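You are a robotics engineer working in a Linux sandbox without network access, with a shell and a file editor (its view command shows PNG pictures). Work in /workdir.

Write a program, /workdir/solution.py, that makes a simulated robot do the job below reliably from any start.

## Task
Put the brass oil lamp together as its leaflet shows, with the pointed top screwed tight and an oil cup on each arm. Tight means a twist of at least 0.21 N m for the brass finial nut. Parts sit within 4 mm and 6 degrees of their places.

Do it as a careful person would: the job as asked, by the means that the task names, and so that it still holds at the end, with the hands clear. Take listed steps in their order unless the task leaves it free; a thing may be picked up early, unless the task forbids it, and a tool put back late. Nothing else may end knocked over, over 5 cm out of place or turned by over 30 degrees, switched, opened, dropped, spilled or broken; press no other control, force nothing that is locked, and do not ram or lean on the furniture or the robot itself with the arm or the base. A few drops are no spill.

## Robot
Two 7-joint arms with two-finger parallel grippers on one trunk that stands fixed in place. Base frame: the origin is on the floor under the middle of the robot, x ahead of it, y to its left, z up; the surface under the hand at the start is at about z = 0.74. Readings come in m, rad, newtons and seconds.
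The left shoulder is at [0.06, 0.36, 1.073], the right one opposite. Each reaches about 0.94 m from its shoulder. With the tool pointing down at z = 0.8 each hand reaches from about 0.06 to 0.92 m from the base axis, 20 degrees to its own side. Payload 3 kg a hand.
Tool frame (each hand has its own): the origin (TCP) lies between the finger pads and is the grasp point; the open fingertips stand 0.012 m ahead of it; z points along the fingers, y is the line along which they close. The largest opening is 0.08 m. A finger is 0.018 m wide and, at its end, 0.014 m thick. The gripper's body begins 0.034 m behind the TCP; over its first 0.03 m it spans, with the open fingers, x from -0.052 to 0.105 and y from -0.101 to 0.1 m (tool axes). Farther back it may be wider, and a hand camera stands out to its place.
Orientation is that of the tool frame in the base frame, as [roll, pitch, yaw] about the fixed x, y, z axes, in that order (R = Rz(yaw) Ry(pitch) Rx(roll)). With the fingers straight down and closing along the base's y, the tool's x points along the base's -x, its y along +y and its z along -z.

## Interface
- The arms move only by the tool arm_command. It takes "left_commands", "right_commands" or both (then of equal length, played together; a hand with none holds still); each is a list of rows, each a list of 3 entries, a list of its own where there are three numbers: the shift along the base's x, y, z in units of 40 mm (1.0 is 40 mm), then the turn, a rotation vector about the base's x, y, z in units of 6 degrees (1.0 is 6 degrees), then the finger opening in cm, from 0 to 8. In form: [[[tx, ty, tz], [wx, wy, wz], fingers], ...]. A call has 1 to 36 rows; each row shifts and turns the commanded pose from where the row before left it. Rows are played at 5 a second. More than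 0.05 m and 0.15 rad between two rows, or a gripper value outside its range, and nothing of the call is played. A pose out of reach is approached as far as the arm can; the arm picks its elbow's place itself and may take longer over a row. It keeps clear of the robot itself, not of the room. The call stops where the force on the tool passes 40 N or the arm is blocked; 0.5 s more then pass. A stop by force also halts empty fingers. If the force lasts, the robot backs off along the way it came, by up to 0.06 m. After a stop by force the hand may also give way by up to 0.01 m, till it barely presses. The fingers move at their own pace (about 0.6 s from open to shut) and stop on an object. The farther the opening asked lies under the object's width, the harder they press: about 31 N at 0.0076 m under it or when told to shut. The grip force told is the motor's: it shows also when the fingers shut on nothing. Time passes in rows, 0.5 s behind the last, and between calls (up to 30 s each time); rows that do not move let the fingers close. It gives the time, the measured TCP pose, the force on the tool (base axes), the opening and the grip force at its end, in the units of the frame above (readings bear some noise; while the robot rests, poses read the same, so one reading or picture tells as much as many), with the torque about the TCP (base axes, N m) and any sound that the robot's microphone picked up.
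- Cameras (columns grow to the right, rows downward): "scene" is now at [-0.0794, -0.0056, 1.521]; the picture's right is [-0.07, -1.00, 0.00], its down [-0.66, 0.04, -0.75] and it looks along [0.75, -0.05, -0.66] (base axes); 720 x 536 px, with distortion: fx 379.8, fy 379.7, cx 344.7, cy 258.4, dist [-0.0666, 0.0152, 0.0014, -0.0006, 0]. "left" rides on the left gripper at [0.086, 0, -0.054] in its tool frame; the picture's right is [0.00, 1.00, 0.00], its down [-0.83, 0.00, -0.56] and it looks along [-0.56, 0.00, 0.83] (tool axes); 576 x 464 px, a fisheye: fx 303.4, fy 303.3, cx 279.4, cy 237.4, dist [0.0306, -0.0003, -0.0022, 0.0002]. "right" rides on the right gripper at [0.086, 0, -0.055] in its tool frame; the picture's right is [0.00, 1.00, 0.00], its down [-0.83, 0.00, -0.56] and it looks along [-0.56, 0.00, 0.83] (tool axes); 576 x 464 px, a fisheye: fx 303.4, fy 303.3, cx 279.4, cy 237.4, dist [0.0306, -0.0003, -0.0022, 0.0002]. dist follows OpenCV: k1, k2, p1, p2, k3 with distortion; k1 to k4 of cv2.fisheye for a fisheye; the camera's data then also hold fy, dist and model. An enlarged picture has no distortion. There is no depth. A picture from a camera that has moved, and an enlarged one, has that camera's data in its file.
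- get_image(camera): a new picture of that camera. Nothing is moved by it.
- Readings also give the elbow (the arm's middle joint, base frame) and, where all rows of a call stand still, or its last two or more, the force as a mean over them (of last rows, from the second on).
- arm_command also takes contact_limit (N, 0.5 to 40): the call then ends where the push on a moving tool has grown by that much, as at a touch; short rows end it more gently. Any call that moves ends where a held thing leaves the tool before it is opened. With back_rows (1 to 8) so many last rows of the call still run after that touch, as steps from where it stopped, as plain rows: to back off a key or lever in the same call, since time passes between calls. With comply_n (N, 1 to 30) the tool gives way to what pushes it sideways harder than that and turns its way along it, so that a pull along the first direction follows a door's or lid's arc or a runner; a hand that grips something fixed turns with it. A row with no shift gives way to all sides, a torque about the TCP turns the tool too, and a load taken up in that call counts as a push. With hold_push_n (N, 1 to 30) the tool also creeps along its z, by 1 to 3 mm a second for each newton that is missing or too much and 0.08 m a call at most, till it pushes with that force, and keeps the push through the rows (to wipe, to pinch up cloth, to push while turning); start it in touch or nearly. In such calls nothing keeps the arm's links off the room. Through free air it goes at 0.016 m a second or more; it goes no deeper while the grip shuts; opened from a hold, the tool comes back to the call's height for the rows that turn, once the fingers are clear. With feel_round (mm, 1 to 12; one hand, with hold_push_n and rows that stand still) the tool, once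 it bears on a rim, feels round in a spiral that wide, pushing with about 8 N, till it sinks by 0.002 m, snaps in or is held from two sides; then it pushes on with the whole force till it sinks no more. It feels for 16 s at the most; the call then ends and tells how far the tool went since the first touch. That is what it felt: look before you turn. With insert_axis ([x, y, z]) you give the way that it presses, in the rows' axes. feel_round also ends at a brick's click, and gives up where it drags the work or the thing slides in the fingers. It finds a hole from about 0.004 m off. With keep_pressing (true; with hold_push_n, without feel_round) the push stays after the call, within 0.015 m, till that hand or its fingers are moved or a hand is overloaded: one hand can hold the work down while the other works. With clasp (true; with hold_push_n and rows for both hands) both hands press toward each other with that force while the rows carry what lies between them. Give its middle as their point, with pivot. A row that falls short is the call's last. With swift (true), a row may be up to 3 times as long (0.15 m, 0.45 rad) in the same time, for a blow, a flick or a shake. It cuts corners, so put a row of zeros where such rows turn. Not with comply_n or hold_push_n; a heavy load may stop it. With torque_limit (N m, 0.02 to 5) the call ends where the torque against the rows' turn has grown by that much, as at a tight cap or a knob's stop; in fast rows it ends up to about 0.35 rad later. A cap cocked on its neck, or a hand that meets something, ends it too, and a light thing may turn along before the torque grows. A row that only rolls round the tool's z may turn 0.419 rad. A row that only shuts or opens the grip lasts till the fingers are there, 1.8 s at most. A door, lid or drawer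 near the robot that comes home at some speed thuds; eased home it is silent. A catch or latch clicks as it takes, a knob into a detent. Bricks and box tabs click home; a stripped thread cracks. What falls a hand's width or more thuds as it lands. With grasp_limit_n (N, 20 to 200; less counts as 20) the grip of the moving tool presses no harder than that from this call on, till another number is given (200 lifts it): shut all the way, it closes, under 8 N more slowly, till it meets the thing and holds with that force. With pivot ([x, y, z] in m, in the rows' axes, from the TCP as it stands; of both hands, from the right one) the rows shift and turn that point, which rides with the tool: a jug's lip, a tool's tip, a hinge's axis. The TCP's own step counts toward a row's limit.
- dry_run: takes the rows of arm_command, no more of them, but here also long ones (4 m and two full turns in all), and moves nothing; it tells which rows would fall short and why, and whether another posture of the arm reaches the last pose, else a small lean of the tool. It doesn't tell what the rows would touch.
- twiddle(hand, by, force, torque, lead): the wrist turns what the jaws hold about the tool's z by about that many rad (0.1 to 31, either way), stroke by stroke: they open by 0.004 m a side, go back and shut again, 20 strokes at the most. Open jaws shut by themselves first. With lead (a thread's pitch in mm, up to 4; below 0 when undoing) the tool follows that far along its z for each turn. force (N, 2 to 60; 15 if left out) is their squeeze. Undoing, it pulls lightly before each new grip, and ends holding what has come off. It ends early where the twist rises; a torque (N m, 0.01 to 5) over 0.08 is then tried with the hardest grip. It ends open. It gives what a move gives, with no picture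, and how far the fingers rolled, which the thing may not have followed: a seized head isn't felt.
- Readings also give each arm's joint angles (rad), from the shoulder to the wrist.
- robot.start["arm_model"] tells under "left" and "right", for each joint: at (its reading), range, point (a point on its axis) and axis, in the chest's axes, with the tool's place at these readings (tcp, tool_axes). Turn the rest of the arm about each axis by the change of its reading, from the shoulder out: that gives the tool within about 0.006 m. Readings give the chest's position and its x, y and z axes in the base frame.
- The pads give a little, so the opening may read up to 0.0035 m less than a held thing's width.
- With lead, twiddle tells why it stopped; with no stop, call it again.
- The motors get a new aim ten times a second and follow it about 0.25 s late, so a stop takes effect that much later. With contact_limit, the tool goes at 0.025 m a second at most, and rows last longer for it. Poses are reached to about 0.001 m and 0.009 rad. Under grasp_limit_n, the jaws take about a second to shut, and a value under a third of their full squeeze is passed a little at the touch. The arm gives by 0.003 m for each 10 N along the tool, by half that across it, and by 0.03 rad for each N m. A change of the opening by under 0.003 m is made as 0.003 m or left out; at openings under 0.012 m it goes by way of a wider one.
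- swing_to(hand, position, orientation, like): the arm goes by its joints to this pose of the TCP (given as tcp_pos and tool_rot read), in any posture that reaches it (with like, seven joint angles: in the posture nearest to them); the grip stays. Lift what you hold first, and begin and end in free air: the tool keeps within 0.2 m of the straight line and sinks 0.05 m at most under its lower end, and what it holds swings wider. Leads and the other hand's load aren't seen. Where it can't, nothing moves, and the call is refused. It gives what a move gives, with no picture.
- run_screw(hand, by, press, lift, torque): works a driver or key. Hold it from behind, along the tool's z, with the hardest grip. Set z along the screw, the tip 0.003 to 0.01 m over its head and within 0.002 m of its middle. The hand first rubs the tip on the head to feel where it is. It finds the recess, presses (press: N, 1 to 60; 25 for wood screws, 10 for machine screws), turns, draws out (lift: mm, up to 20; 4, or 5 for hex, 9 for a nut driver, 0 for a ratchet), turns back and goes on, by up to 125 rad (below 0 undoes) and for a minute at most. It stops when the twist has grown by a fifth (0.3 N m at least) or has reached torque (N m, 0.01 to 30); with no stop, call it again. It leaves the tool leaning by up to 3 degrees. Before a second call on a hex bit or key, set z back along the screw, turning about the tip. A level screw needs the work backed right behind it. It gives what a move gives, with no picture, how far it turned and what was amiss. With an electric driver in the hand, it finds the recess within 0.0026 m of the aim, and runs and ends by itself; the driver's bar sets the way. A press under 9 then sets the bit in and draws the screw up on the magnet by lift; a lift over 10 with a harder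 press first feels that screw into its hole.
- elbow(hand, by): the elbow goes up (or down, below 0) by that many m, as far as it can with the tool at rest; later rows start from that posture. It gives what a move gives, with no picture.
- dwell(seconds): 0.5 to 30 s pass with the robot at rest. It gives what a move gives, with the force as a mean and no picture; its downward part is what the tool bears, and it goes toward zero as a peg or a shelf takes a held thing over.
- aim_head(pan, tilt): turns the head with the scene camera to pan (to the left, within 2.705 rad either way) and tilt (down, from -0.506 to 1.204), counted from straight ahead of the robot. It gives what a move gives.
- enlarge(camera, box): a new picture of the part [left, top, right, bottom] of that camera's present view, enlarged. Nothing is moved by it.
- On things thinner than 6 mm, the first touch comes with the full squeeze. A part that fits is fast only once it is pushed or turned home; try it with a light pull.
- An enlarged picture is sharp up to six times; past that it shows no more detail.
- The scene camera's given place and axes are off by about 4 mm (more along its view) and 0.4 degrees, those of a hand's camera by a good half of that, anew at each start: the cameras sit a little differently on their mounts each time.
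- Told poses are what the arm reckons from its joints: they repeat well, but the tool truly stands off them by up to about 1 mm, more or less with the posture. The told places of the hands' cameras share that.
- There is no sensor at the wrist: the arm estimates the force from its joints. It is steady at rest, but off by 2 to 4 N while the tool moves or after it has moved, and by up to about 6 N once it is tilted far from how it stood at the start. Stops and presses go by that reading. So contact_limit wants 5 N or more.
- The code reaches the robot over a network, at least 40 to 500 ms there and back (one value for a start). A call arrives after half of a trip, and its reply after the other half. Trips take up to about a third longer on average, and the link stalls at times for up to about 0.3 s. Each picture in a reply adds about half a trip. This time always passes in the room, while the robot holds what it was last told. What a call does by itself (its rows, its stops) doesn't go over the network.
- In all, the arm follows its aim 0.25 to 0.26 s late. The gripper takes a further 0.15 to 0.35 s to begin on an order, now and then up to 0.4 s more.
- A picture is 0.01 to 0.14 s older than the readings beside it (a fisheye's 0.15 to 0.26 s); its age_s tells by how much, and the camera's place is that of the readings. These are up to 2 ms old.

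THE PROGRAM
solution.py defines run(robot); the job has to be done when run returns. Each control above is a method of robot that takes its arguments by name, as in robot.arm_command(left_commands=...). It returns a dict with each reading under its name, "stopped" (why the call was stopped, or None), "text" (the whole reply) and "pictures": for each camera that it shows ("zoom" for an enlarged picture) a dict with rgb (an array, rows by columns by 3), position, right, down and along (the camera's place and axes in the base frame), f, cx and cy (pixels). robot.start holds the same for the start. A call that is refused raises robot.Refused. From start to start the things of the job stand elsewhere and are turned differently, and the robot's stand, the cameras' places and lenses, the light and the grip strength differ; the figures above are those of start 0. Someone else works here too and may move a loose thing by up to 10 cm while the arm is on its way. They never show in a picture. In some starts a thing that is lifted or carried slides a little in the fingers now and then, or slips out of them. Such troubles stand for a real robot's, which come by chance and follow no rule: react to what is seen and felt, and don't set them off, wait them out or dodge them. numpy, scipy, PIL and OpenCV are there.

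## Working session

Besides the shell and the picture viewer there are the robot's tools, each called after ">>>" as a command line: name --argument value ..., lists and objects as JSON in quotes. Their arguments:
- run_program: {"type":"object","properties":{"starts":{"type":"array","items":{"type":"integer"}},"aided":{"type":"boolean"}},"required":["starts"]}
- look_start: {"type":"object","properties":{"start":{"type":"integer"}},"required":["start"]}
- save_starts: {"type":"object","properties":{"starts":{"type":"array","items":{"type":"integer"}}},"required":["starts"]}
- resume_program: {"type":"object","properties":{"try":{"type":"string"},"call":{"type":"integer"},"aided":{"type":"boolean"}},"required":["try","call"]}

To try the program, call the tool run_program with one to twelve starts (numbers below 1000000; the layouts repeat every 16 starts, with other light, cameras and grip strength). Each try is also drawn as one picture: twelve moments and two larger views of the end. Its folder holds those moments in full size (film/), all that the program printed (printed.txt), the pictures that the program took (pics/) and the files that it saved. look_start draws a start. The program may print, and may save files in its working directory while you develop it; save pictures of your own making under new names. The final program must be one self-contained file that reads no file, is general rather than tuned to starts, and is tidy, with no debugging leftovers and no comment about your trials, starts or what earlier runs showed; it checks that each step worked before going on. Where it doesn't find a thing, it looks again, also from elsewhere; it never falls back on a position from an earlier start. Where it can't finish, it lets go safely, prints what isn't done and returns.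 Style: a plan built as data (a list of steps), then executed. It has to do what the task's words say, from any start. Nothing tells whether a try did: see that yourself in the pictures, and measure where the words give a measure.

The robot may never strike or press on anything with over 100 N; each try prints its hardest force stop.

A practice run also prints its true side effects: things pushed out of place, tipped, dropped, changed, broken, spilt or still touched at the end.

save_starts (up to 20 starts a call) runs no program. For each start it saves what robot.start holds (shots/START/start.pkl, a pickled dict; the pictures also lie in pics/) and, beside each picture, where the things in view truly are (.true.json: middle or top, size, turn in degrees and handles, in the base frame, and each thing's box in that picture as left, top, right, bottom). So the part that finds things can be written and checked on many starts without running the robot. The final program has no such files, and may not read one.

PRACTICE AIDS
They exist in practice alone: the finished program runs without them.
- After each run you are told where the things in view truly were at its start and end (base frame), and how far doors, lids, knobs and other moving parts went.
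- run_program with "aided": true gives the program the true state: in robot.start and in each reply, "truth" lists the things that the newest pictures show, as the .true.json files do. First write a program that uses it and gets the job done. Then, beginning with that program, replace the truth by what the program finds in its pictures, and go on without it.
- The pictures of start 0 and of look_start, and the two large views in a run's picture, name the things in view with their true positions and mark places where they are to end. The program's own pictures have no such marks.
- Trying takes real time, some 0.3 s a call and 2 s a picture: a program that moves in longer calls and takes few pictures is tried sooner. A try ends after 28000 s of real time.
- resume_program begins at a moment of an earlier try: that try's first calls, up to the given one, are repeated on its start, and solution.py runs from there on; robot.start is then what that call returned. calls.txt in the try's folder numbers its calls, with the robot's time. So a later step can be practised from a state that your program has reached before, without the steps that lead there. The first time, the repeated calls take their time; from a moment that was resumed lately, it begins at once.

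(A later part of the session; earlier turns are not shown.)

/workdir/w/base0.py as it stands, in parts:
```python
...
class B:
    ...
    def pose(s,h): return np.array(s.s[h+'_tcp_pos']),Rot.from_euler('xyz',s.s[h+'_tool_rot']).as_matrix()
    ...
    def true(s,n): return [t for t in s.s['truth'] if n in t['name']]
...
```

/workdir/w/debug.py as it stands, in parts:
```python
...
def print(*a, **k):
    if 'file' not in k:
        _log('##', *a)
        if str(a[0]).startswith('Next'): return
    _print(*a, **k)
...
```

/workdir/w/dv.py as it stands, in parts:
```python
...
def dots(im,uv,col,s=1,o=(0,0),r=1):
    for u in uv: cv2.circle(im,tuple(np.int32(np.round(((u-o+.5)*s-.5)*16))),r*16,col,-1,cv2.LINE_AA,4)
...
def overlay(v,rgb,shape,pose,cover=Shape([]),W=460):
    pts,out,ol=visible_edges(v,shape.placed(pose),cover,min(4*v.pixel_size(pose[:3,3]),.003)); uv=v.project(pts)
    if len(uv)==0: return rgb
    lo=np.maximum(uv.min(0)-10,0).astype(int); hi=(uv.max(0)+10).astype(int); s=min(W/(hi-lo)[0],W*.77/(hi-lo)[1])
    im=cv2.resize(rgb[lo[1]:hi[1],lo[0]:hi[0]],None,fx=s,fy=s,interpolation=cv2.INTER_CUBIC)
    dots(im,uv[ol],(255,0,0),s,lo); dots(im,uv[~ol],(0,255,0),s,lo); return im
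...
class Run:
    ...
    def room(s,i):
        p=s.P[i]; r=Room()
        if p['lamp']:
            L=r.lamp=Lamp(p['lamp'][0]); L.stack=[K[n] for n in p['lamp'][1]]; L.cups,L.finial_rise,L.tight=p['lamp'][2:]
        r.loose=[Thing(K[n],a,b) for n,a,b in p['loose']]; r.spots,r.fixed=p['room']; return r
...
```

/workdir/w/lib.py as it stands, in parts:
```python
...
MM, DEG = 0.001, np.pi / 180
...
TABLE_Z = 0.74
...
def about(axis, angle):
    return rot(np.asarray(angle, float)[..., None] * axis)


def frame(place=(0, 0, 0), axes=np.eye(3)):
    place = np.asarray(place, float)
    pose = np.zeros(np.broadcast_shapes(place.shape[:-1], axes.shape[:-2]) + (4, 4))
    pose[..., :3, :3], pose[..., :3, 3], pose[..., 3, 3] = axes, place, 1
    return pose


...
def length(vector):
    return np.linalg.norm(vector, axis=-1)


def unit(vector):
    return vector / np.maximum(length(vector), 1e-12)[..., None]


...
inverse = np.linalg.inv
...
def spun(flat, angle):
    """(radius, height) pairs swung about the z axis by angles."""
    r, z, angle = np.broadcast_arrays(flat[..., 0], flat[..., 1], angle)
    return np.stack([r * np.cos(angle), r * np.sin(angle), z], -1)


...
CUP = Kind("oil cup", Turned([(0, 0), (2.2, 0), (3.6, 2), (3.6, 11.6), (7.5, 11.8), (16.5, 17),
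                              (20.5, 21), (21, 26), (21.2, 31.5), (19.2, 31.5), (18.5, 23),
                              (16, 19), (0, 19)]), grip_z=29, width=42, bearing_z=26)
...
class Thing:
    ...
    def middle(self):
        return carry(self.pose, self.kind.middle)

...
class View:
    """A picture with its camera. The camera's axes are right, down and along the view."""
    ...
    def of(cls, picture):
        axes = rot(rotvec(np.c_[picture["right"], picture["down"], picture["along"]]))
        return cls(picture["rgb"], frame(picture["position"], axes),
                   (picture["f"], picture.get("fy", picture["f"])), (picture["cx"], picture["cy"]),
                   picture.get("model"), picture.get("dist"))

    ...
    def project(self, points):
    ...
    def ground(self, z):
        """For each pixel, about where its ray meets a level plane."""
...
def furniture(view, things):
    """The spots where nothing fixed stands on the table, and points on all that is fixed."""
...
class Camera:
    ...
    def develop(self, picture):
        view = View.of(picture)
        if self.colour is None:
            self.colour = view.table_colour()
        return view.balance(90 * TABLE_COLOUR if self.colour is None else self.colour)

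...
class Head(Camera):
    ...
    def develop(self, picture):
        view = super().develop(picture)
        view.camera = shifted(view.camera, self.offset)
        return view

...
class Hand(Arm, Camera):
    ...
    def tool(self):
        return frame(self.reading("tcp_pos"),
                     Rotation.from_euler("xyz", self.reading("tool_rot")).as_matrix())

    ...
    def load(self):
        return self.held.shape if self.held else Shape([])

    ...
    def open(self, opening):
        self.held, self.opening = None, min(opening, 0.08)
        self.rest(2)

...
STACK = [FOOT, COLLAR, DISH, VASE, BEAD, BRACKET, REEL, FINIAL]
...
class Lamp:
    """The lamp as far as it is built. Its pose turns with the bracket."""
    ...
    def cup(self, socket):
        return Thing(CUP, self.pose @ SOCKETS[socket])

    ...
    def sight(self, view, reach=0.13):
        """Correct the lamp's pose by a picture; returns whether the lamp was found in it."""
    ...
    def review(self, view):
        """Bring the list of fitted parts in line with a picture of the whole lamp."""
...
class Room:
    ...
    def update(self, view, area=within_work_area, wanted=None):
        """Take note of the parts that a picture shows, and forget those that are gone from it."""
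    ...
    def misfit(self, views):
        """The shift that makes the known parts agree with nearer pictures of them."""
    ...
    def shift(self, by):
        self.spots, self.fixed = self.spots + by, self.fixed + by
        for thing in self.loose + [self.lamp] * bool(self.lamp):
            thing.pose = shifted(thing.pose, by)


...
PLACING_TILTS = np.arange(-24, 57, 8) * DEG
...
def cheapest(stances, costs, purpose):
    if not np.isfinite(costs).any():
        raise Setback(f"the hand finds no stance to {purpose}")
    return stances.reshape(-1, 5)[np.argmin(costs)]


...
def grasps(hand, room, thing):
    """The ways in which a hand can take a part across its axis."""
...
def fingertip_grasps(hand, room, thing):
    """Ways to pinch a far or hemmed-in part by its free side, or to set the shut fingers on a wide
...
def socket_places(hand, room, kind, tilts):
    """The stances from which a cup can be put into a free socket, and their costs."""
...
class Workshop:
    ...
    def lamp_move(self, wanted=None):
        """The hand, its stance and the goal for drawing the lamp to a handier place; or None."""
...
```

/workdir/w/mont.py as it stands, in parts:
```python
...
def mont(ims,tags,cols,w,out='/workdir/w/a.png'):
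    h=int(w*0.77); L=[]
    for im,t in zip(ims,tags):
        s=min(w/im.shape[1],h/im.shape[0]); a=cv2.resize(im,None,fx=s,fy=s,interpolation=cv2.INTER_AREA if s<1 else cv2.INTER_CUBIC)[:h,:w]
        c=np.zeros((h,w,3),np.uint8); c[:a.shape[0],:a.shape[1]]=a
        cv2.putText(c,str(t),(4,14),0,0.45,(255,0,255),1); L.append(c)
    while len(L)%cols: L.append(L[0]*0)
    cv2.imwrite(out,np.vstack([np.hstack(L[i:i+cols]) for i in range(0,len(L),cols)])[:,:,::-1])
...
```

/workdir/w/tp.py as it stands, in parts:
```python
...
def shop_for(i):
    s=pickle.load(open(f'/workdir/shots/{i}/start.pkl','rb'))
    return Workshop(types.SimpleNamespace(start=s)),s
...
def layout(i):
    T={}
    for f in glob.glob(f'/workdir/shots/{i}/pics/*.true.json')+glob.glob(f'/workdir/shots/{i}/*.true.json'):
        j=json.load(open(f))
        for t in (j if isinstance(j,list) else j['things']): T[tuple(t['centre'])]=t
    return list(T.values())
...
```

```bash
cd /workdir && cat w/mock.py; cat w/mk.sh w/ms.sh w/build.sh; ls shots | tr '\n' ' '; nproc
```

```text
# planning-only mock: python3 mock.py SEED...  (seed<16: true layout; <1000: jittered; else shuffled)
import os; os.environ['OMP_NUM_THREADS']=os.environ['OPENBLAS_NUM_THREADS']='1'
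from tp import *
import io,contextlib,traceback
EV=[]; W={}
V=os.environ.get('V')
def ev(*a):
    t=' '.join(map(str,a))
    if not(t.startswith('Setback') and t in EV[-1:]): EV.append(t)
def st_(s): return '(%.3f %.3f %.3f y%.0f t%.0f)'%(*s[:3],s[3]/DEG,s[4]/DEG)
def put(h,T):
    h.link.readings[h.name+'_tcp_pos']=T[:3,3]; h.link.readings[h.name+'_tool_rot']=Rotation.from_matrix(T[:3,:3]).as_euler('xyz')
def follow(h,stances,pace,**k):
    s=np.array(stances[-1],float); L=W['shop'].room.lamp
    if k and h.held and h.held.kind is CUP and s[2]>.9: s[2]=max(s[2],L.cup(0).pose[2,3]+CUP.grip_z)
    if h.opening: h.link.readings[h.name+'_finger_gap']=h.opening
    if W.get('drag'): W['drag'].pose=shifted(W['drag'].pose,(s-h.stance)[:3]*[1,1,0])
    put(h,tool_at(s))
Hand.follow=follow
def play(h,shifts,turns,**k):
    T=h.tool; put(h,frame(T[:3,3]+np.sum(shifts,0),rot(np.sum(turns,0))@T[:3,:3])); L=W['shop'].room.lamp
    h.link.readings[h.name+'_finger_gap']=h.opening or (h.held.kind.width if h.held else W['t'].kind.width if h.stance[2]<.82 else 2*(VASE if VASE in L.stack else ROD).radius)
    h.link.readings[h.name+'_ft_torque']=[0,0,0 if h.opening else .4]
Hand.play=play
_open=Hand.open
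def open_(h,o):
    room=W['shop'].room; t=W.pop('drag',None)
    if t: room.loose.append(t)
    elif h.held and length((h.stance[:3]-room.lamp.place)[:2])>.075:
        p=h.tool@h.held.pose; k=h.held.kind
        if p[2,2]>.85: room.loose.append(Thing(k,frame([*p[:2,3],TABLE_Z],about(Z,np.arctan2(p[1,0],p[0,0])))))
        else: room.loose.append(Thing(k,frame([*carry(p,k.middle)[:2],TABLE_Z],about(Z,np.arctan2(p[1,2],p[0,2])))@min(k.rests,key=lambda r:abs(r[2,2]-p[2,2]-.2))))
    _open(h,o)
Hand.open=open_
Hand.drift=np.zeros(7); Hand.wrist_over=False; Hand.raise_elbow=Hand.see_load=lambda *a:None; Hand.look=lambda h:1
Link.__call__=lambda *a,**k:{'stopped':'x'}
Lamp.evidence=lambda *a:1; Lamp.sight=lambda *a,**k:True
lib.fit=lambda v,k,p,*a,**kw:(p,1)
Workshop.survey=lambda s,w=None:s.park(*s.hands)
Workshop.look_about=lambda s,h,p,w,r=.14:[t for t in s.room.loose if length(t.middle-p)<r]
def rb(s,h,v):
    a=spun(X,h.stance[3]); return np.r_[a,a@s.room.lamp.tip]
Workshop.rod_bearing=rb
def hook(n,pre=None,post=None):
    f=getattr(Workshop,n,None)
    def g(*a):
        pre and pre(*a); r=f(*a); post and post(*a); return r
    if f: setattr(Workshop,n,g)
def pick(s,g,*a):
    W['t']=g.thing
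    if V or g.cost>8: ev('pick',g.thing.kind.name.split()[-1],g.hand.name[0],st_(g.stance),'c%.0f'%g.cost)
    if W['rng'].random()<W['mover']:
        for _ in range(30):
            d=spun(X,W['rng'].uniform(0,7))*W['rng'].uniform(.04,.1); p=g.thing.middle+d
            if s.room.elbow_room(p,without=g.thing)>g.thing.kind.radius+.02 and min(h.distance(p) for h in s.hands)<.86:
                g.thing=Thing(g.thing.kind,g.thing.pose); W['t'].pose=shifted(W['t'].pose,d); ev('moved',p[:2].round(2)); break
hook('reach_for',pick)
hook('draw_nearer',lambda s,g:(W.update(drag=g.thing),ev('PINCH',g.thing.kind.name.split()[-1])))
hook('set_down',lambda s,h,*a:ev('RE',h.held.kind.name.split()[-1]))
hook('draw_lamp',None,lambda s,*a:ev('LAMP',s.room.lamp.place[:2].round(2)))
hook('push_lamp',None,lambda s,*a:ev('PUSH',s.room.lamp.place[:2].round(2)))
_tr=Hand.travel
def travel(h,g,room):
    rng=W['rng']
    if h.held and rng.random()<float(os.environ.get('DR',0)):
        k=h.held.kind; rests=[r for r in k.rests if r[2,2]>.9 or k not in (DISH,BRACKET) and (r[2,2]>-.9 or os.environ.get('UP'))]
        while True:
            p=h.stance[:3]+(g[:3]-h.stance[:3])*rng.random()+rng.normal(0,.06,3); p[2]=TABLE_Z
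            t=Thing(k,frame(p,about(Z,rng.uniform(0,7)))@rests[rng.integers(len(rests))]); S=t.shape.surface
            if room.brink(p)<.85 and room.obstacles().query(S)[0].min()>.004 and length((S-room.lamp.place)[:,:2]).min()>.064 and room.elbow_room(p,lamp=False)>.012: break
        room.loose.append(t); h.held=None; ev('DROP',k.name.split()[-1],p[:2].round(2),'z%.1f r%.2f'%(t.pose[2,2],length(p-room.lamp.place))); raise Setback('')
    try: _tr(h,g,room)
    except Setback: ev('NOWAY',st_(h.stance),st_(g)); W['noway']=(h,h.stance,g); raise
Hand.travel=travel
def pr(t):
    if not t.startswith(('Next','Setback: .')) or V: ev(t[:60])
lib.print=pr
LAY=[layout(18 if i==2 else i) for i in range(16)]
def railof(raw): return [t for t in raw if 'rail' in t['name']][0]
SQ=[i for i in range(16) if abs(railof(LAY[i])['yaw']+90)<10]
def setup(seed):
    rng=W['rng']=np.random.default_rng(seed); i=seed%16; shop,s=shop_for(i); W['shop']=shop; room=shop.room; raw=LAY[i]; W.pop('drag',None)
    T=[t for t in map(true_thing,raw) if t]; W['mover']=float(os.environ.get('MV',.06))*(seed>=16)
    v=shop.head.develop(s['pictures']['scene']); room.spots,room.fixed=furniture(v,T)
    hull=ConvexHull(room.spots[:,:2]).equations; G=grid(np.arange(.25,1.2,.0125),np.arange(-.7,.7,.0125),[TABLE_Z]); G=G[(G[:,:2]@hull[:,:2].T+hull[:,2]).max(1)<1e-6]
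    t=railof(raw); F=carry(frame(t['centre'],about(Z,t['yaw']*DEG)),grid(np.arange(-.17,.171,.01),[-.024,-.012,0,.012,.026],[.007]))
    room.fixed=np.vstack([F,room.fixed[(room.fixed[:,0]>.97)|((i==2)&(room.fixed[:,:2]@[.719,.695]>.92))]]); room.spots=G[cKDTree(room.fixed[:,:2]).query(G[:,:2])[0]>.01]
    room.lamp=Lamp(frame([t for t in T if t.kind is FOOT][0].pose[:3,3]+(seed>=16)*rng.uniform(-1,1,3)*[1,1,0]*(.02 if seed>=1000 else .006)))
    for k in [BRACKET,DISH,COLLAR,VASE,BEAD,REEL,FINIAL]+[CUP]*5:
        own=[t for t in T if t.kind is k][:1]; T=[t for t in T if t not in own]
        if own and (seed<1000 or i not in SQ):
            room.loose.append(Thing(k,shifted(own[0].pose,(seed>=16)*rng.uniform(-1,1,3)*[1,1,0]*(.015 if seed>=1000 else .006)*(own[0].middle[2]<.757 or k is not CUP)))); continue
        pool=[t for j in (SQ if i in SQ else range(16)) for t in map(true_thing,LAY[j]) if t and (t.kind is k or k in (COLLAR,VASE,BEAD,REEL,FINIAL) and t.kind in (COLLAR,VASE,BEAD,REEL,FINIAL))]
        while True:
            p=np.r_[pool[rng.integers(len(pool))].middle[:2]+rng.uniform(-.03,.03,2),TABLE_Z]
            if room.elbow_room(p)>k.radius+.022 and min(h.distance(p) for h in shop.hands)<.888: break
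        room.loose.append(Thing(k,frame(p,about(Z,rng.uniform(0,7)))))
    return shop
def go(seed):
    EV.clear(); shop=setup(seed); t0=time.time(); lib.Workshop=lambda r:shop; lib.TRIES_PER_STEP=5; lib.TROUBLES=(Setback,)
    try: shop.park(*shop.hands); lib.run(None)
    except Exception: ev('CRASH',traceback.format_exc()[-500:])
    lib.Workshop=Workshop
    ok=EV[-1].startswith('The lamp is'); print(seed,'OK' if ok else 'FAIL','%.0fs'%(time.time()-t0),('\n' if V else '; ').join(EV[:-1] if ok else EV).replace('0.','.').replace('  ',' '),flush=True)
    return shop
if __name__=='__main__':
    for a in sys.argv[1:]: go(int(a))
#!/bin/bash
# mk.sh OUT seeds...
cd /workdir/w; o=$1; shift; echo "$@" | xargs -n 4 -P 2 python3 mock.py > /tmp/$o.txt 2>&1
#!/bin/bash
echo "$(grep -c ' OK ' /tmp/$1.txt) ok of $(grep -cE '^[0-9]+ (OK|FAIL)' /tmp/$1.txt)"; sort -n /tmp/$1.txt | grep -E "${2:-FAIL|Setback|pick|(LAMP.*){3\}}" | sed 's/; RE finial$//; s/Setback: //g; s/Not done.*//' | cut -c1-420
#!/bin/bash
# build.sh -> w/lib.py ; build.sh dev ['extra python'] -> solution.py with logging ; build.sh final -> clean solution.py
cd /workdir && cat w/src/*.py > w/lib.py
[ "$1" = dev ] && { cat w/lib.py w/debug.py > solution.py; echo "$2" >> solution.py; }
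[ "$1" = final ] && cp w/lib.py solution.py
python3 -c "import sys; sys.path.insert(0,'w'); import lib"
0 1 10 1002 1003 11 12 13 14 15 16 17 18 19 2 20 20007 20009 21 22 23 25 3 34 39 4 5 50 6 7 8 9 2
```

>>> save_starts --starts '[5020,5042]'

```text
shots/5020: start.pkl, pics/000_scene.true.json, pics/000_right.true.json, pics/000_left.true.json
shots/5042: start.pkl, pics/000_scene.true.json, pics/000_right.true.json, pics/000_left.true.json
```

```bash
cd /workdir/w && ./build.sh && cat tp.py | head -40; cat > r42.py <<'E'
from tp import *
import json
def pic(run,n):
    j=json.load(open(f'/workdir/runs/{run}/pics/{n}.json')); j['rgb']=cv2.imread(f'/workdir/runs/{run}/pics/{n}.png')[:,:,::-1]; return j
if __name__=='__main__':
  for i in (5020,5042):
    for t in json.load(open(f'/workdir/shots/{i}/pics/000_scene.true.json')): print(t['name'],np.round(t['centre'],3),end='; ')
    print()
E
python3 r42.py
```

```text
# offline plan check on true layouts
from dv import *
import types,time,lib
def shop_for(i):
    s=pickle.load(open(f'/workdir/shots/{i}/start.pkl','rb'))
    return Workshop(types.SimpleNamespace(start=s)),s
import json
def layout(i):
    T={}
    for f in glob.glob(f'/workdir/shots/{i}/pics/*.true.json')+glob.glob(f'/workdir/shots/{i}/*.true.json'):
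        j=json.load(open(f))
        for t in (j if isinstance(j,list) else j['things']): T[tuple(t['centre'])]=t
    return list(T.values())
if __name__=='__main__':
  for i in sys.argv[1:]:
    t0=time.time(); shop,s=shop_for(i); room=shop.room; raw=layout(i); T=[t for t in map(true_thing,raw) if t]
    room.lamp=lamp=Lamp(frame([t for t in T if t.kind is FOOT][0].pose[:3,3])); room.loose=[t for t in T if t.kind is not FOOT]
    v=shop.head.develop(s['pictures']['scene']); room.spots,room.fixed=furniture(v,T)
    hull=ConvexHull(room.spots[:,:2]).equations; G=grid(np.arange(.25,1.2,.0125),np.arange(-.7,.7,.0125),[TABLE_Z]); G=G[(G[:,:2]@hull[:,:2].T+hull[:,2]).max(1)<1e-6]
    F=[]
    for t in raw:
        if 'rail' in t['name']: F.append(carry(frame(t['centre'],about(Z,t['yaw']*DEG)),grid(np.arange(-.12,.121,.01),[-.015,0,.015],[.007])))
    room.fixed=np.vstack(F+[room.fixed[room.fixed[:,0]>1.0],[[1.5,0,.74]]]); room.spots=G[cKDTree(room.fixed[:,:2]).query(G[:,:2])[0]>.01]
    out=[f'L{i} n{len(room.loose)} {lamp.place[:2].round(2)}']
    def draw(hand,stance,st):
        lamp.pose=frame(st,lamp.pose[:3,:3]); out.append(f'MOVE{st[:2].round(2)}{hand.name[0]}{stance[4]/DEG:.0f}'); return True
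    shop.draw_lamp=draw
    for kind in STACK[1:]+[CUP]*5:
        if kind is BRACKET: shop.place_lamp(); out.append('d=%.3f/%.3f'%tuple(h.distance(lamp.place) for h in shop.hands))
        c=sorted([t for t in room.loose if t.kind is kind],key=lambda c:-shop.lamp_hand.distance(c.middle))
        if not c: out.append('-'); lamp.stack+=[kind]*(kind is not CUP); continue
        th=c[0]; pl=socket_places if kind is CUP else rod_places
        for _ in range(3):
            for th in c+c[:1]:
                d,ind=shop.rate_grasps(th,pl)
                if d or len(c)==1: break
            if not(not d and (th.upright or not ind) and shop.place_lamp(th)): break
        if d or ind:
            cost,g=min(d or ind,key=lambda o:o[0]); out.append('%s%s:%s%.0f/%.0f'%('' if d else 'RE-',kind.name.split()[-1][:4],g.hand.name[0],g.stance[4]/DEG,cost))
        else: out.append(('PINCH-' if any(fingertip_grasps(h,room,th) for h in shop.hands) else 'FAIL-')+kind.name)Traceback (most recent call last):
  File "/workdir/w/r42.py", line 7, in <module>
    for t in json.load(open(f'/workdir/shots/{i}/pics/000_scene.true.json')): print(t['name'],np.round(t['centre'],3),end='; ')
                                                                                    ~^^^^^^^^
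TypeError: string indices must be integers, not 'str'
```

```bash
cd /workdir/w && cat > r42.py <<'E'
from tp import *
import json
def pic(run,n):
    j=json.load(open(f'/workdir/runs/{run}/pics/{n}.json')); j['rgb']=cv2.imread(f'/workdir/runs/{run}/pics/{n}.png')[:,:,::-1]; return j
def d(t): return '%s %s ax%s s%.2f'%(t.kind.name,t.middle.round(3),t.pose[:3,2].round(2),t.support)
if __name__=='__main__':
  for i in (5020,):
    for t in layout(i): print(t['name'],np.round(t['centre'],3),end='; ')
    print()
  R='041_start5042'; shop,s=shop_for(5042); room=shop.room
  L=room.lamp=Lamp(frame([.75,-.14,TABLE_Z])); L.stack=list(STACK); L.finial_rise=0; L.tight=True
  v=shop.head.develop(pic(R,'378_zoom')); print(L.sight(v),L.place); L.review(v); print(L.cups)
  for a,b in (('377_scene','380_zoom'),('427_scene','430_zoom')):
    v=shop.head.develop(pic(R,b)); room.update(v); print([d(t) for t in room.loose])
    room.spots,room.fixed=furniture(shop.head.develop(pic(R,a)),room.loose+room.built)
    for t in room.loose: print(len(grasps(shop.hands[1],room,t)),len(fingertip_grasps(shop.hands[1],room,t)))
  room.update(v,wanted=CUP); print([d(t) for t in room.loose])
  t=room.loose[0]; F=room.fixed[length(room.fixed-t.middle)<.06]; print(F[:,:2].round(3).tolist())
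  ims=[overlay(v,pic(R,b)['rgb'],CUP,t.pose)]
  for n in ('415_right','419_right'): ims.append(pic(R,n)['rgb'])
  mont(ims,['']*3,3,500)
E
python3 r42.py; awk '$1>412 && $1<430' ../runs/041_start5042/calls.txt | tr '\n' ';'
```

```text
brass lamp foot [ 0.735 -0.005  0.859]; brass bell collar [0.591 0.066 0.753]; brass drip dish [0.819 0.167 0.753]; brass vase stem [0.623 0.162 0.765]; copper ball bead [0.868 0.274 0.753]; five-armed brass bracket [ 0.757 -0.261  0.752]; copper reel stem [0.729 0.211 0.756]; brass oil cup [0.712 0.108 0.755]; brass oil cup [ 0.542 -0.264  0.755]; brass oil cup [ 0.553 -0.2    0.755]; brass oil cup [ 0.616 -0.24   0.758]; brass oil cup [ 0.846 -0.067  0.755]; brass finial nut [0.551 0.226 0.752]; drilled cup rail [ 0.617 -0.168  0.747]; 
True [ 0.72184402 -0.11272425  0.74      ]
{1, 2}
['oil cup [ 0.816 -0.294  0.752] ax[-0.37  0.66  0.66] s0.53', 'oil cup [ 0.652 -0.295  0.756] ax[0. 0. 1.] s0.76', 'oil cup [ 0.689 -0.362  0.756] ax[0. 0. 1.] s0.75']
0 2
180 382
216 517
['oil cup [ 0.831 -0.332  0.752] ax[ 0.75 -0.07  0.66] s0.53']
0 17
['oil cup [ 0.833 -0.332  0.752] ax[ 0.69 -0.03  0.72] s0.79']
[[0.775, -0.338], [0.775, -0.325], [0.788, -0.363], [0.788, -0.35], [0.788, -0.338], [0.788, -0.325], [0.788, -0.313], [0.788, -0.3], [0.8, -0.375], [0.8, -0.363], [0.8, -0.35], [0.8, -0.338], [0.8, -0.325], [0.8, -0.313], [0.813, -0.388], [0.813, -0.375], [0.813, -0.363], [0.813, -0.35], [0.813, -0.338], [0.825, -0.388], [0.825, -0.375], [0.825, -0.363], [0.825, -0.35], [0.838, -0.388], [0.838, -0.375], [0.838, -0.363], [0.85, -0.388], [0.85, -0.375], [0.863, -0.375], [0.875, -0.375]]
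```

View /workdir/w/a.png

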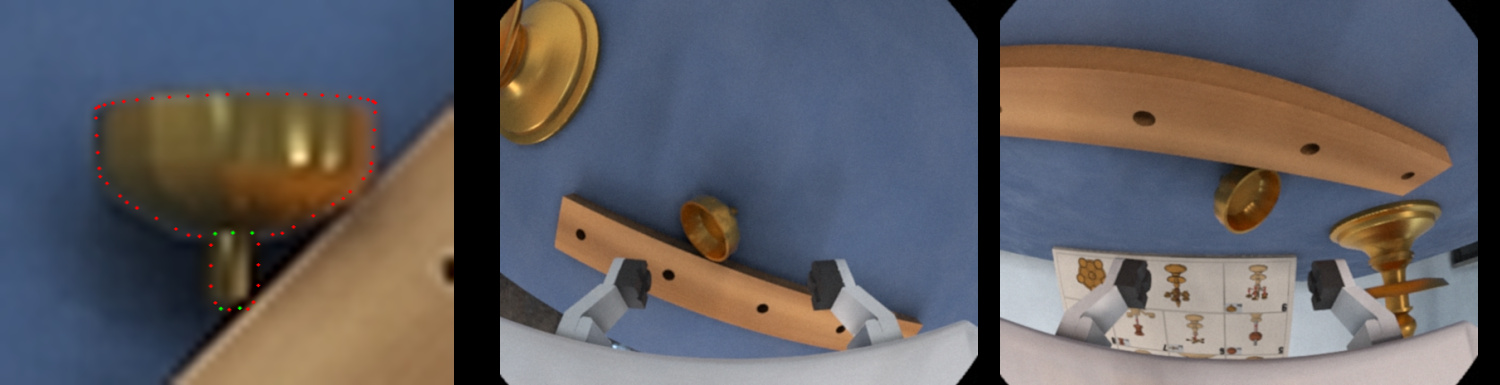

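```bash
cd /workdir/w && cat rs.sh debug.py; cat ed.py lg.sh
```

```text
#!/bin/bash
# rs.sh RUN PIC NSTEPS [extra]: dev build that resumes and runs so many pending steps
cd /workdir/w; ./build.sh dev "TRIES_PER_STEP=3; RESUME=('$1',$2)
_i3=Workshop.__init__
def _i4(s,r):
    _i3(s,r); PLAN[:]=[p for p in PLAN if not p.done(s)][:$3]
Workshop.__init__=_i4
$4"


# ======== DEV ONLY
import pickle, time, traceback, functools
np.set_printoptions(suppress=True, precision=3, linewidth=200)
_G = dict(link=None, pics=[], log=open('log.txt', 'w'), shop=None, truth=[])
_NAMES = {'foot': FOOT, 'collar': COLLAR, 'dish': DISH, 'vase': VASE, 'bead': BEAD, 'bracket': BRACKET, 'reel': REEL, 'finial': FINIAL, 'oil cup': CUP}
def _log(*a):
    print('%6.1f c%d p%d' % (_G['link'].readings['time_s'] if _G['link'] else 0, _G.get('n', 0), len(_G['pics']) - 1), *a, file=_G['log'], flush=True)
def _st(s): return '(%.4f %.4f %.4f y%.0f t%.1f)' % (*s[:3], s[3] / DEG, s[4] / DEG)
def _err(kind, pose):
    T = [t for t in _G['truth'] if any(k in t['name'] and v is kind for k, v in _NAMES.items())]
    m = carry(pose, Z * .119 if kind is FOOT else Z * .015 if kind is CUP else kind.middle)
    if not T: return ''
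    t = min(T, key=lambda t: length(t['centre'] - m)); return 'ERR %s tt %s' % (((m - t['centre']) / MM).round(1), t['tilt'])
def _wrap(cls, name, after):
    f = getattr(cls, name)
    def g(*a, **k):
        try: r = f(*a, **k)
        except Setback as e:
            if not getattr(e, 'seen', 0): e.seen = 1; _log('SETBACK in', name, e)
            raise
        after(r, *a, **k); return r
    setattr(cls, name, g)
def _call(r, link, control, **k):
    _G['link'] = link; _G['n'] = _G.get('n', 0) + 1
    if control in ('get_image', 'enlarge'):
        p = dict(r['pictures']['zoom' if control == 'enlarge' else k['camera']]); p['cam'] = k['camera']; _G['truth'] = r.get('truth', [])
        p['tag'] = '/'.join([f.name for f in traceback.extract_stack() if f.name not in ('g', '_call', 'look', '__call__', '<lambda>')][-2:])
        p['state'] = {a: b for a, b in link.readings.items() if a not in ('pictures', 'arm_model')}
        s = _G['shop']; L = s.room.lamp
        p['lamp'] = L and (L.pose, [x.name for x in L.stack], set(L.cups), L.finial_rise, L.tight); p['loose'] = [(t.kind.name, t.pose, t.support) for t in s.room.loose]
        p['held'] = {h.name: h.held and (h.held.kind.name, h.held.pose) for h in s.hands}; p['room'] = (s.room.spots, s.room.fixed); p['offset'] = s.head.offset.copy(); p['call'] = _G['n']
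        _G['pics'].append(p)
    if r['stopped'] and 'as much as was asked' not in r['stopped']: _log('   stopped:', r['stopped'][:150])
    if control in ('elbow', 'swing_to'): _log('  ', control.upper(), k['hand'], k.get('by', ''), np.round(link.readings[k['hand'] + '_joint angles'], 1))
    for l in r['text'].split('\n'):
        if 'heard' in l or 'out of reach' in l or (control == 'twiddle' and not l.startswith(('left', 'right', 'chest', 'head', 'time'))): _log('   TXT', l[:250])
_wrap(Link, '__call__', _call)
def _mv(r, h, s, pace, **k):
    _log('  TOUCH' if r else '  move', h.name[0], _st(h.stance), 'off', ((h.stance - s[-1])[:3] / MM).round(1), 'F', h.reading('contact_force'), 'gap', h.gap, *(['q', h.reading('joint angles').round(1)] if pace == BRISK else []))
_wrap(Hand, 'follow', _mv)
_wrap(Hand, 'shut', lambda r, h: _log('  shut', h.gap, h.reading('grip_force'), h.reading('contact_force')))
_wrap(Hand, 'see_load', lambda r, h, v: _log('  load', h.held.kind.name, 'sup %.2f' % h.held.support, 'padin', (carry(inverse(h.held.pose), PAD) / MM).round(1), 'uptilt %.1f' % (upright_tilt(h.held.pose) / DEG), _err(h.held.kind, h.tool @ h.held.pose)))
_wrap(Lamp, 'sight', lambda r, L, v, **k: _log('  sight', r, L.place.round(4), 'yaw %.1f' % (np.arctan2(L.pose[1, 0], L.pose[0, 0]) / DEG), 'sup %.2f' % fit(v, combined(L.things).placed(inverse(L.pose)), L.pose, (1, 1, 0, 0, 0, 0))[1], _err(FOOT, L.pose)))
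_wrap(Lamp, 'evidence', lambda r, L, v, t: _log('  evidence', t.kind.name, '%.2f' % r, _err(t.kind, t.pose)))
_wrap(Room, 'update', lambda r, *a, **k: _log('  found', '; '.join('%s%s %s %.2f' % (t.kind.name, '' if t.upright else '(z%.1f az%.0f)' % (t.pose[2, 2], np.arctan2(t.pose[1, 2], t.pose[0, 2]) / DEG), t.middle[:2], t.support) for t in r)))
_wrap(Room, 'misfit', lambda r, *a: _log('  misfit', r))
for _n in ('twist_held', 'better_stands'): _wrap(Workshop, _n, lambda r, *a, _n=_n: _log(' ', _n, str(r).replace('\n', '')))
Workshop.twist_held = staticmethod(Workshop.twist_held)
_wrap(Workshop, 'line_up_on_rod', lambda r, s, h, n: _log('  lined up', r, s.room.lamp.place.round(4), _err(FOOT, s.room.lamp.pose)))
def _before(cls, name, txt):
    f = getattr(cls, name)
    def g(*a, **k):
        _log(name.upper().replace('REACH_FOR', 'PICK'), txt(*a, **k)); return f(*a, **k)
    setattr(cls, name, g)
_before(Workshop, 'reach_for', lambda s, g, *a: '%s %s %s cost %.1f' % (g.thing.kind.name, g.hand.name, _st(g.stance), g.cost))
for _n in ('survey', 'set_down', 'draw_nearer', 'stand_back', 'slide_down', 'draw_lamp'): _before(Workshop, _n, lambda *a: '')
_rb = rod_offset
def rod_offset(*a):
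    r = _rb(*a); _log('  bearing', r and '%.1f' % (r / MM)); return r
_init = Workshop.__init__
def _init2(s, robot):
    _G['shop'] = s
    if RESUME:
        real = robot.start; first = pickle.load(open('/workdir/runs/%s/start.pkl' % RESUME[0], 'rb'))
        class R:
            start = first
            def __getattr__(_, n): return getattr(robot, n)
        _init(s, R()); s.link.readings.update(real)
        p = pickle.load(open('/workdir/runs/%s/p.pkl' % RESUME[0], 'rb'))[RESUME[1]]; K = {k.name: k for k in KINDS}
        L = s.room.lamp = Lamp(p['lamp'][0]); L.stack = [K[n] for n in p['lamp'][1]]; L.cups, L.finial_rise, L.tight = p['lamp'][2:]
        s.room.loose = [Thing(K[n], a, b) for n, a, b in p['loose']]; s.room.spots, s.room.fixed = p['room']; s.head.offset = p['offset']
    else:
        _init(s, robot); pickle.dump(dict(robot.start), open('start.pkl', 'wb'))
    _G['link'] = s.link; [setattr(h, 'opening', h.gap) for h in s.hands if RESUME]; _log('mount', [(h.mount / MM).round(1) for h in s.hands])
Workshop.__init__ = _init2
_print = print
def print(*a, **k):
    if 'file' not in k:
        _log('##', *a)
        if str(a[0]).startswith('Next'): return
    _print(*a, **k)
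_run = run
def run(robot):
    t0 = time.time()
    try: _run(robot)
    except Exception: print(traceback.format_exc()[-900:])
    finally:
        pickle.dump(_G['pics'], open('p.pkl', 'wb')); _log('real', time.time() - t0, 'cpu', time.process_time())
RESUME = None

# deliberate drops, to exercise the recovery
DROP_P = 0; DROP_KINDS = None
_rng = np.random.default_rng(); _dropped = Counter(); _due = {}
_lift = Workshop.lift
def _lift2(s, h):
    k = h.held.kind
    _due.clear()
    if _rng.random() < DROP_P and _dropped[k] < (3 if k is CUP else 1) and (DROP_KINDS is None or k in DROP_KINDS): _due[h.name] = int(_rng.integers(6, 24))
    return _lift(s, h)
Workshop.lift = _lift2
_play = Hand.play
def _play2(h, shifts, turns, **o):
    if h.held and h.name in _due and not o:
        n = _due[h.name]; _due[h.name] -= len(shifts)
        if n < min(len(shifts), 33):
            del _due[h.name]; k = h.held.kind; _dropped[k] += 1
            rows = [[(a / 0.04).tolist(), (b / (6 * DEG)).tolist(), 0 if i < n else 100 * h.gap + 0.7] for i, (a, b) in enumerate(zip(shifts, turns))][:n + 3]
            h.link('arm_command', **{h.name + '_commands': rows}); h.held = None; h.rest()
            _log('DROPPED', k.name, _st(h.stance)); _print('DROP', k.name)
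            raise Setback('dropped')
    return _play(h, shifts, turns, **o)
Hand.play = _play2
import glob
def sub(name, old, new, count=1):
    f=glob.glob(f'/workdir/w/src/{name}*.py')[0] if name[0].isdigit() else name
    s=open(f).read()
    assert s.count(old)>=1, ('missing', old[:60])
    assert count==0 or s.count(old)==count, ('count', s.count(old), old[:60])
    open(f,'w').write(s.replace(old,new))
def between_(name, start, end, new):
    f=glob.glob(f'/workdir/w/src/{name}*.py')[0]
    s=open(f).read(); i=s.index(start); j=s.index(end,i+1) if end else len(s)
    open(f,'w').write(s[:i]+new+s[j:])
#!/bin/bash
# lg.sh RUN pattern before after
grep -v "   stopped: stopped in row .* changed by" /workdir/runs/$1/log.txt | grep -E -B${3:-3} -A${4:-0} "$2" | sed 's/  */ /g' | cut -c1-${5:-165}
```

```bash
cd /workdir/w && cat > far.py <<'E'
from tp import *
shop,s=shop_for(5020); room=shop.room; h=shop.hands[0]; room.fixed=np.array([[2.,0,0]])
for b in (-25,):
  for dist in np.arange(.73,.81,.01):
    out=[]
    for off in (36,24,12,0):
        p=np.r_[h.shoulder[:2],TABLE_Z]+dist*spun(X,b*DEG)
        L=room.lamp=Lamp(frame(p,about(Z,(b+off)*DEG))); L.stack=list(STACK); L.finial_rise=0; L.tight=True
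        w=[]
        for n in range(5):
            st,c=socket_places(h,room,CUP,PLACING_TILTS)
            if not np.isfinite(c).any(): w.append('X'); break
            a=cheapest(st,c,''); L.cups.add(min(range(5),key=lambda i:length(L.cup(i).middle-a[:3]))); w.append('%.0f@%.0f'%(c.min(),a[4]/DEG))
        out.append(' '.join(w[:3]))
    print('%.2f'%dist,' | '.join(out))
E
python3 far.py; V=1 MV=0 python3 mock.py 12 | head -60 | tr '\n' ';'; python3 - <<'E'
import sys; sys.path.insert(0,'/workdir/w')
from tp import *
for t in layout(12): print(t['name'][-8:],np.round(t['centre'],3)[:2],end='; ')
E
```

```text
0.73 7@0 8@0 8@32 | 5@0 8@32 9@-16 | 5@0 8@32 9@-24 | 4@8 8@24 9@-24
0.74 5@0 7@0 8@32 | 8@32 9@-16 10@24 | 8@32 9@-24 10@16 | 4@8 8@24 9@-24
0.75 7@24 8@32 8@56 | 8@32 9@-16 9@-24 | 8@32 9@-24 11@0 | 5@8 8@24 9@-24
0.76 8@32 8@56 10@24 | 8@-24 8@32 10@24 | 8@24 9@-24 11@0 | 5@16 6@8 8@24
0.77 8@40 9@56 10@24 | 6@-24 8@32 10@16 | 6@24 8@32 8@-24 | 1@24 8@24 9@-24
0.78 8@40 10@24 10@56 | 7@24 8@48 9@24 | 2@24 7@-24 8@32 | 2@24 8@24 9@-24
0.79 8@24 9@24 11@0 | 3@24 9@24 9@48 | 1@16 6@-24 8@32 | 2@32 7@-24 8@24
0.80 4@24 9@24 11@-24 | 1@24 8@32 10@24 | 2@24 6@40 8@40 | 3@48 5@-24 8@24
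0.81 1@24 9@24 11@16 | 1@24 8@32 10@24 | 2@24 7@48 8@40 | 4@56 4@32 8@24
12 OK 62s Next: put the bell collar on the rod.;pick collar r (.592 .068 .767 y60 t32) c0;Next: put the drip dish on the rod.;pick dish l (.819 .167 .759 y300 t32) c1;Next: put the vase stem on the rod.;pick stem r (.623 .162 .786 y45 t32) c0;Next: put the ball bead on the rod.;pick bead l (.868 .274 .755 y345 t32) c0;Next: draw the lamp within easy reach.;LAMP [.81 .06];pick cup r (.846 -.067 .769 y60 t32) c1;RE cup;LAMP [ .74 -.09];Next: put the bracket on the rod.;pick bracket r (.757 -.261 .762 y38 t16) c0;Next: put the reel stem on the rod.;pick stem l (.729 .211 .767 y330 t16) c0;Next: put the finial on the rod.;pick finial l (.560 .228 .755 y-169 t-48) c1;RE finial;pick finial l (.683 .227 .758 y330 t16) c0;Next: screw the finial tight.;Next: put oil cup 1 on its arm.;pick cup l (.712 .108 .769 y330 t24) c0;Next: put oil cup 2 on its arm.;pick cup r (.588 .100 .769 y60 t0) c0;Next: put oil cup 3 on its arm.;pick cup r (.616 -.240 .772 y0 t24) c4;Next: put oil cup 4 on its arm.;pick cup l (.553 -.200 .769 y210 t16) c3;Next: put oil cup 5 on its arm.;pick cup r (.542 -.264 .769 y15 t16) c0;Next: stand back and check the lamp.;amp foot [ 0.735 -0.005]; l collar [0.591 0.066]; rip dish [0.819 0.167]; ase stem [0.623 0.162]; all bead [0.868 0.274];  bracket [ 0.757 -0.261]; eel stem [0.729 0.211];  oil cup [0.712 0.108];  oil cup [ 0.542 -0.264];  oil cup [ 0.553 -0.2  ];  oil cup [ 0.616 -0.24 ];  oil cup [ 0.846 -0.067]; nial nut [0.551 0.226]; cup rail [ 0.617 -0.168]; 
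```

```bash
cd /workdir/w && ls ../runs/041_start5020/pics | grep -E 'scene.png' | sort -n | tr '\n' ' '; cat > r20.py <<'E'
from r42 import *
R='041_start5020'; shop,s=shop_for(5020); room=shop.room
def sethand(h,p,gap):
    s0=shop.link.robot.start; M=inverse(tool(s0,h.name))@View.of(s0['pictures'][h.name]).camera
    T=View.of(p).camera@inverse(M); r=h.link.readings
    r[h.name+'_tcp_pos']=T[:3,3]; r[h.name+'_tool_rot']=Rotation.from_matrix(T[:3,:3]).as_euler('xyz'); r[h.name+'_finger_gap']=gap
    return h.develop(p)
def st_(s): return '(%.3f %.3f %.3f y%.0f t%.0f)'%(*s[:3],s[3]/DEG,s[4]/DEG)
for n in ('009_zoom','010_zoom'): room.update(shop.head.develop(pic(R,n)))
room.spots,room.fixed=furniture(shop.head.develop(pic(R,'008_scene')),room.loose+room.built)
m=room.misfit([h.first_view for h in shop.hands]); shop.head.offset+=m; room.shift(m); print(m)
room.loose=[t for t in room.loose if t.kind not in STACK[:5]]; L=room.lamp; L.stack=STACK[:5]
print([d(t) for t in room.loose])
cup=max((t for t in room.loose if t.kind is CUP),key=lambda t:t.middle[0])
mv=shop.lamp_move(cup); print(mv[0].name,st_(mv[1]),mv[2])
L.pose=frame(mv[2]); h=shop.hands[1]
print(L.sight(sethand(h,pic(R,'154_right'),.065)),L.place)
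print([(st_(g.stance),round(g.cost,1)) for hh in shop.hands for g in grasps(hh,room,cup)])
v=sethand(h,pic(R,'160_right'),.062); print(st_(h.stance))
f=room.update(v,lambda p:length(p-cup.middle)<.14,CUP); print([d(t) for t in f])
print([d(t) for t in room.loose])
for t in f: print([(st_(g.stance),round(g.cost,1)) for hh in shop.hands for g in grasps(hh,room,t)])
F=room.fixed[(length(room.fixed[:,:2]-cup.middle[:2])<.16)&(room.fixed[:,2]>.85)]; print(np.unique(F[:,:2].round(3),axis=0).tolist())
E
python3 r20.py
```

```text
000_scene.png 008_scene.png 477_scene.png 605_scene.png 730_scene.png 857_scene.png 978_scene.png [ 0.00994763 -0.00029141  0.        ]
['oil cup [ 0.553 -0.196  0.755] ax[0. 0. 1.] s0.71', 'oil cup [ 0.542 -0.26   0.756] ax[0. 0. 1.] s0.71', 'oil cup [ 0.617 -0.237  0.756] ax[0. 0. 1.] s0.71', 'oil cup [ 0.84  -0.066  0.756] ax[0. 0. 1.] s0.70', 'bracket [ 0.749 -0.262  0.752] ax[0. 0. 1.] s0.83', 'oil cup [0.71  0.108 0.756] ax[0. 0. 1.] s0.82', 'reel stem [0.727 0.209 0.756] ax[0. 0. 1.] s0.77', 'finial [0.553 0.225 0.752] ax[-0.18 -0.95 -0.26] s0.68']
right (0.734 -0.004 0.854 y60 t66) [0.82244763 0.07470859 0.74      ]
True [0.80319345 0.04895851 0.74      ]
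[('(0.840 -0.066 0.769 y45 t36)', np.float64(3.8)), ('(0.840 -0.066 0.769 y225 t-40)', np.float64(7.5))]
(0.813 -0.093 0.821 y45 t36)
['oil cup [ 0.846 -0.067  0.754] ax[0. 0. 1.] s0.73']
['oil cup [ 0.846 -0.067  0.754] ax[0. 0. 1.] s0.73', 'oil cup [ 0.553 -0.196  0.755] ax[0. 0. 1.] s0.71', 'oil cup [ 0.542 -0.26   0.756] ax[0. 0. 1.] s0.71', 'oil cup [ 0.617 -0.237  0.756] ax[0. 0. 1.] s0.71', 'bracket [ 0.749 -0.262  0.752] ax[0. 0. 1.] s0.83', 'oil cup [0.71  0.108 0.756] ax[0. 0. 1.] s0.82', 'reel stem [0.727 0.209 0.756] ax[0. 0. 1.] s0.77', 'finial [0.553 0.225 0.752] ax[-0.18 -0.95 -0.26] s0.68']
[]
[[0.91, -0.2], [0.91, -0.188], [0.91, -0.175], [0.91, -0.163], [0.91, -0.15], [0.91, -0.138], [0.91, -0.125], [0.91, -0.113], [0.91, -0.1], [0.91, -0.05], [0.91, -0.038], [0.91, -0.025], [0.91, 0.012], [0.91, 0.025], [0.91, 0.037], [0.91, 0.05], [0.91, 0.062], [0.91, 0.075], [0.922, -0.125], [0.922, -0.113], [0.922, -0.1], [0.922, -0.075], [0.922, -0.063], [0.922, -0.05], [0.922, -0.025], [0.922, 0.012], [0.922, 0.025], [0.922, 0.037], [0.935, -0.125], [0.935, -0.075], [0.935, -0.025], [0.935, 0.037], [0.947, -0.125], [0.947, -0.075], [0.947, -0.025], [0.947, 0.037], [0.96, -0.125], [0.96, -0.075], [0.96, -0.025], [0.96, 0.037], [0.972, -0.125], [0.972, -0.075], [0.972, -0.025], [0.985, -0.125], [0.985, -0.113], [0.985, -0.088], [0.985, -0.075], [0.985, -0.025], [0.997, -0.088], [0.997, -0.075]]
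```

```bash
cd /workdir/w && for d in ../runs/03[3-9]* ../runs/04*; do n=${d##*start}; echo -n "$(basename $d):L$((n%16)):$(ls $d/pics 2>/dev/null | grep -c 'scene.png'):$(ls $d | grep -c p.pkl) "; done; echo; cat > lf.py <<'E'
from r42 import *
ims=[]
for R,i in (('041_start5020',5020),('041_start5042',5042)):
    shop,s=shop_for(i); room=shop.room
    n=sorted(int(os.path.basename(f)[:3]) for f in glob.glob(f'/workdir/runs/{R}/pics/0*_scene.png'))[1]
    for k in (1,2): room.update(shop.head.develop(pic(R,'%03d_zoom'%(n+k))))
    v=shop.head.develop(pic(R,'%03d_scene'%n)); room.spots,room.fixed=furniture(v,room.loose+room.built)
    p=pic(R,'%03d_zoom'%(n+1)); z=shop.head.develop(p); im=p['rgb'].copy(); print(im.shape)
    F=room.fixed[room.fixed[:,2]<.745]; dots(im,z.project(F),(255,0,0),r=2); ims.append(im)
mont(ims,['',''],2,750)
E
python3 lf.py
```

```text
033_start5008:L0:4:0 033_start5009:L1:4:0 033_start5010:L2:2:0 033_start5011:L3:3:0 033_start5012:L4:4:0 033_start5013:L5:3:0 033_start5014:L6:3:0 033_start5015:L7:6:0 033_start5016:L8:3:0 033_start5017:L9:5:0 034_start5010:L2:2:1 035_start2:L2:2:1 035_start9:L9:2:1 036_start5009:L1:3:1 036_start5010:L2:3:1 036_start5015:L7:3:1 036_start5017:L9:4:1 037_start12:L12:3:1 038_start12:L12:4:1 039_start12:L12:2:1 039_start2:L2:2:1 039_start7:L7:2:1 040_start2:L2:2:1 040_start7:L7:2:1 041_start5018:L10:3:0 041_start5019:L11:4:0 041_start5020:L12:7:0 041_start5021:L13:3:0 041_start5022:L14:4:0 041_start5023:L15:4:0 041_start5024:L0:3:0 041_start5025:L1:4:0 041_start5026:L2:7:0 041_start5027:L3:3:0 041_start5028:L4:4:0 041_start5042:L2:11:0 
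(540, 720, 3)
(540, 720, 3)
```

View /workdir/w/a.png

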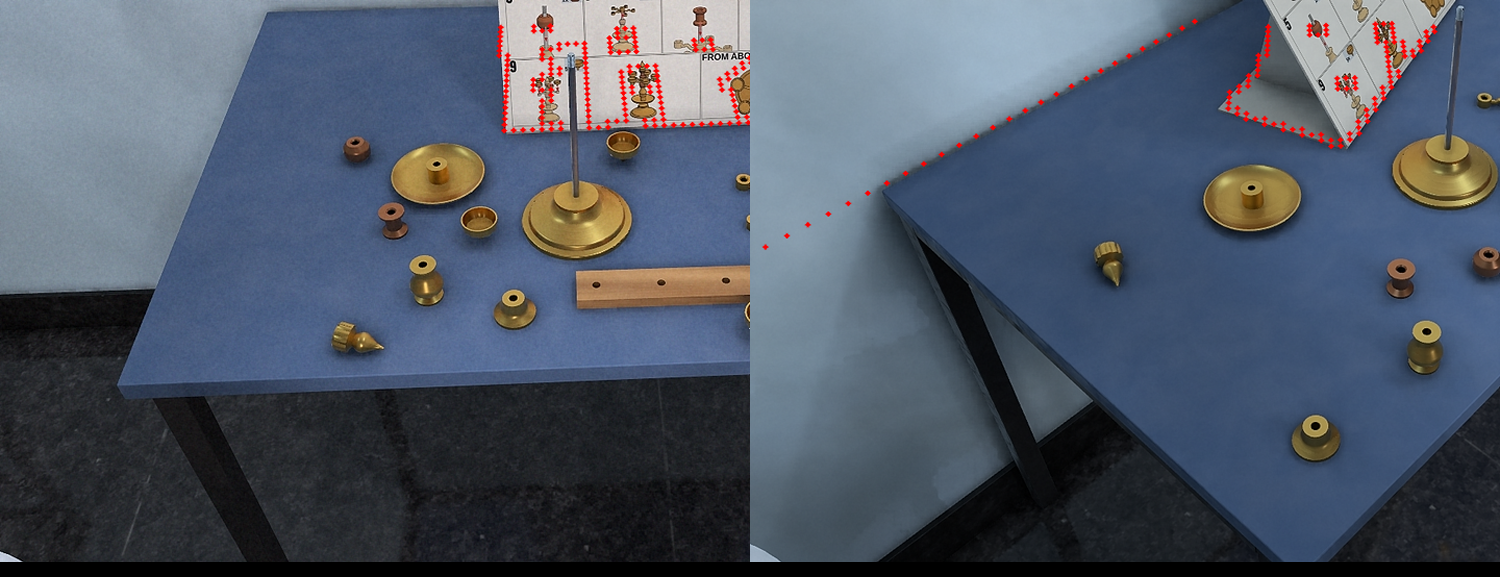

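```bash
cd /workdir/w && cat > lf2.py <<'E'
from r42 import *
RUNS={n%16:(f'033_start{n}',n) for n in range(5008,5018)}; RUNS.update({n%16:(f'041_start{n}',n) for n in range(5018,5029)})
if __name__=='__main__':
  ims=[]
  for l in range(16):
    R,i=RUNS[l]; n=sorted(int(os.path.basename(f)[:3]) for f in glob.glob(f'/workdir/runs/{R}/pics/0*_scene.png'))[1]
    p=pic(R,'%03d_scene'%n); ims.append(p['rgb'][60:330,180:560])
  mont(ims,range(16),4,380)
  p=pic('041_start5042','%03d_zoom'%(sorted(int(os.path.basename(f)[:3]) for f in glob.glob(f'/workdir/runs/041_start5042/pics/0*_scene.png'))[1]+1)); v=View.of(p); G=v.ground(TABLE_Z); s=720/750
  a,b,c=[G[int(y*s),int((x-750)*s)] for x,y in ((1348,148),(1218,108),(1262,0))]
  w=unit(b-a); n=np.cross(w,Z); t=((a-v.eye)@n)/((c-v.eye)@n); q=v.eye+t*(c-v.eye); print(a,b,q,'lean',np.arctan2((q-a)@w,q[2]-a[2])/DEG)
E
python3 lf2.py
```

```text
[ 0.85705394 -0.03468003  0.74      ] [0.95213513 0.13876639 0.74      ] [0.91145097 0.06455065 0.92705561] lean 31.17257445319712
```

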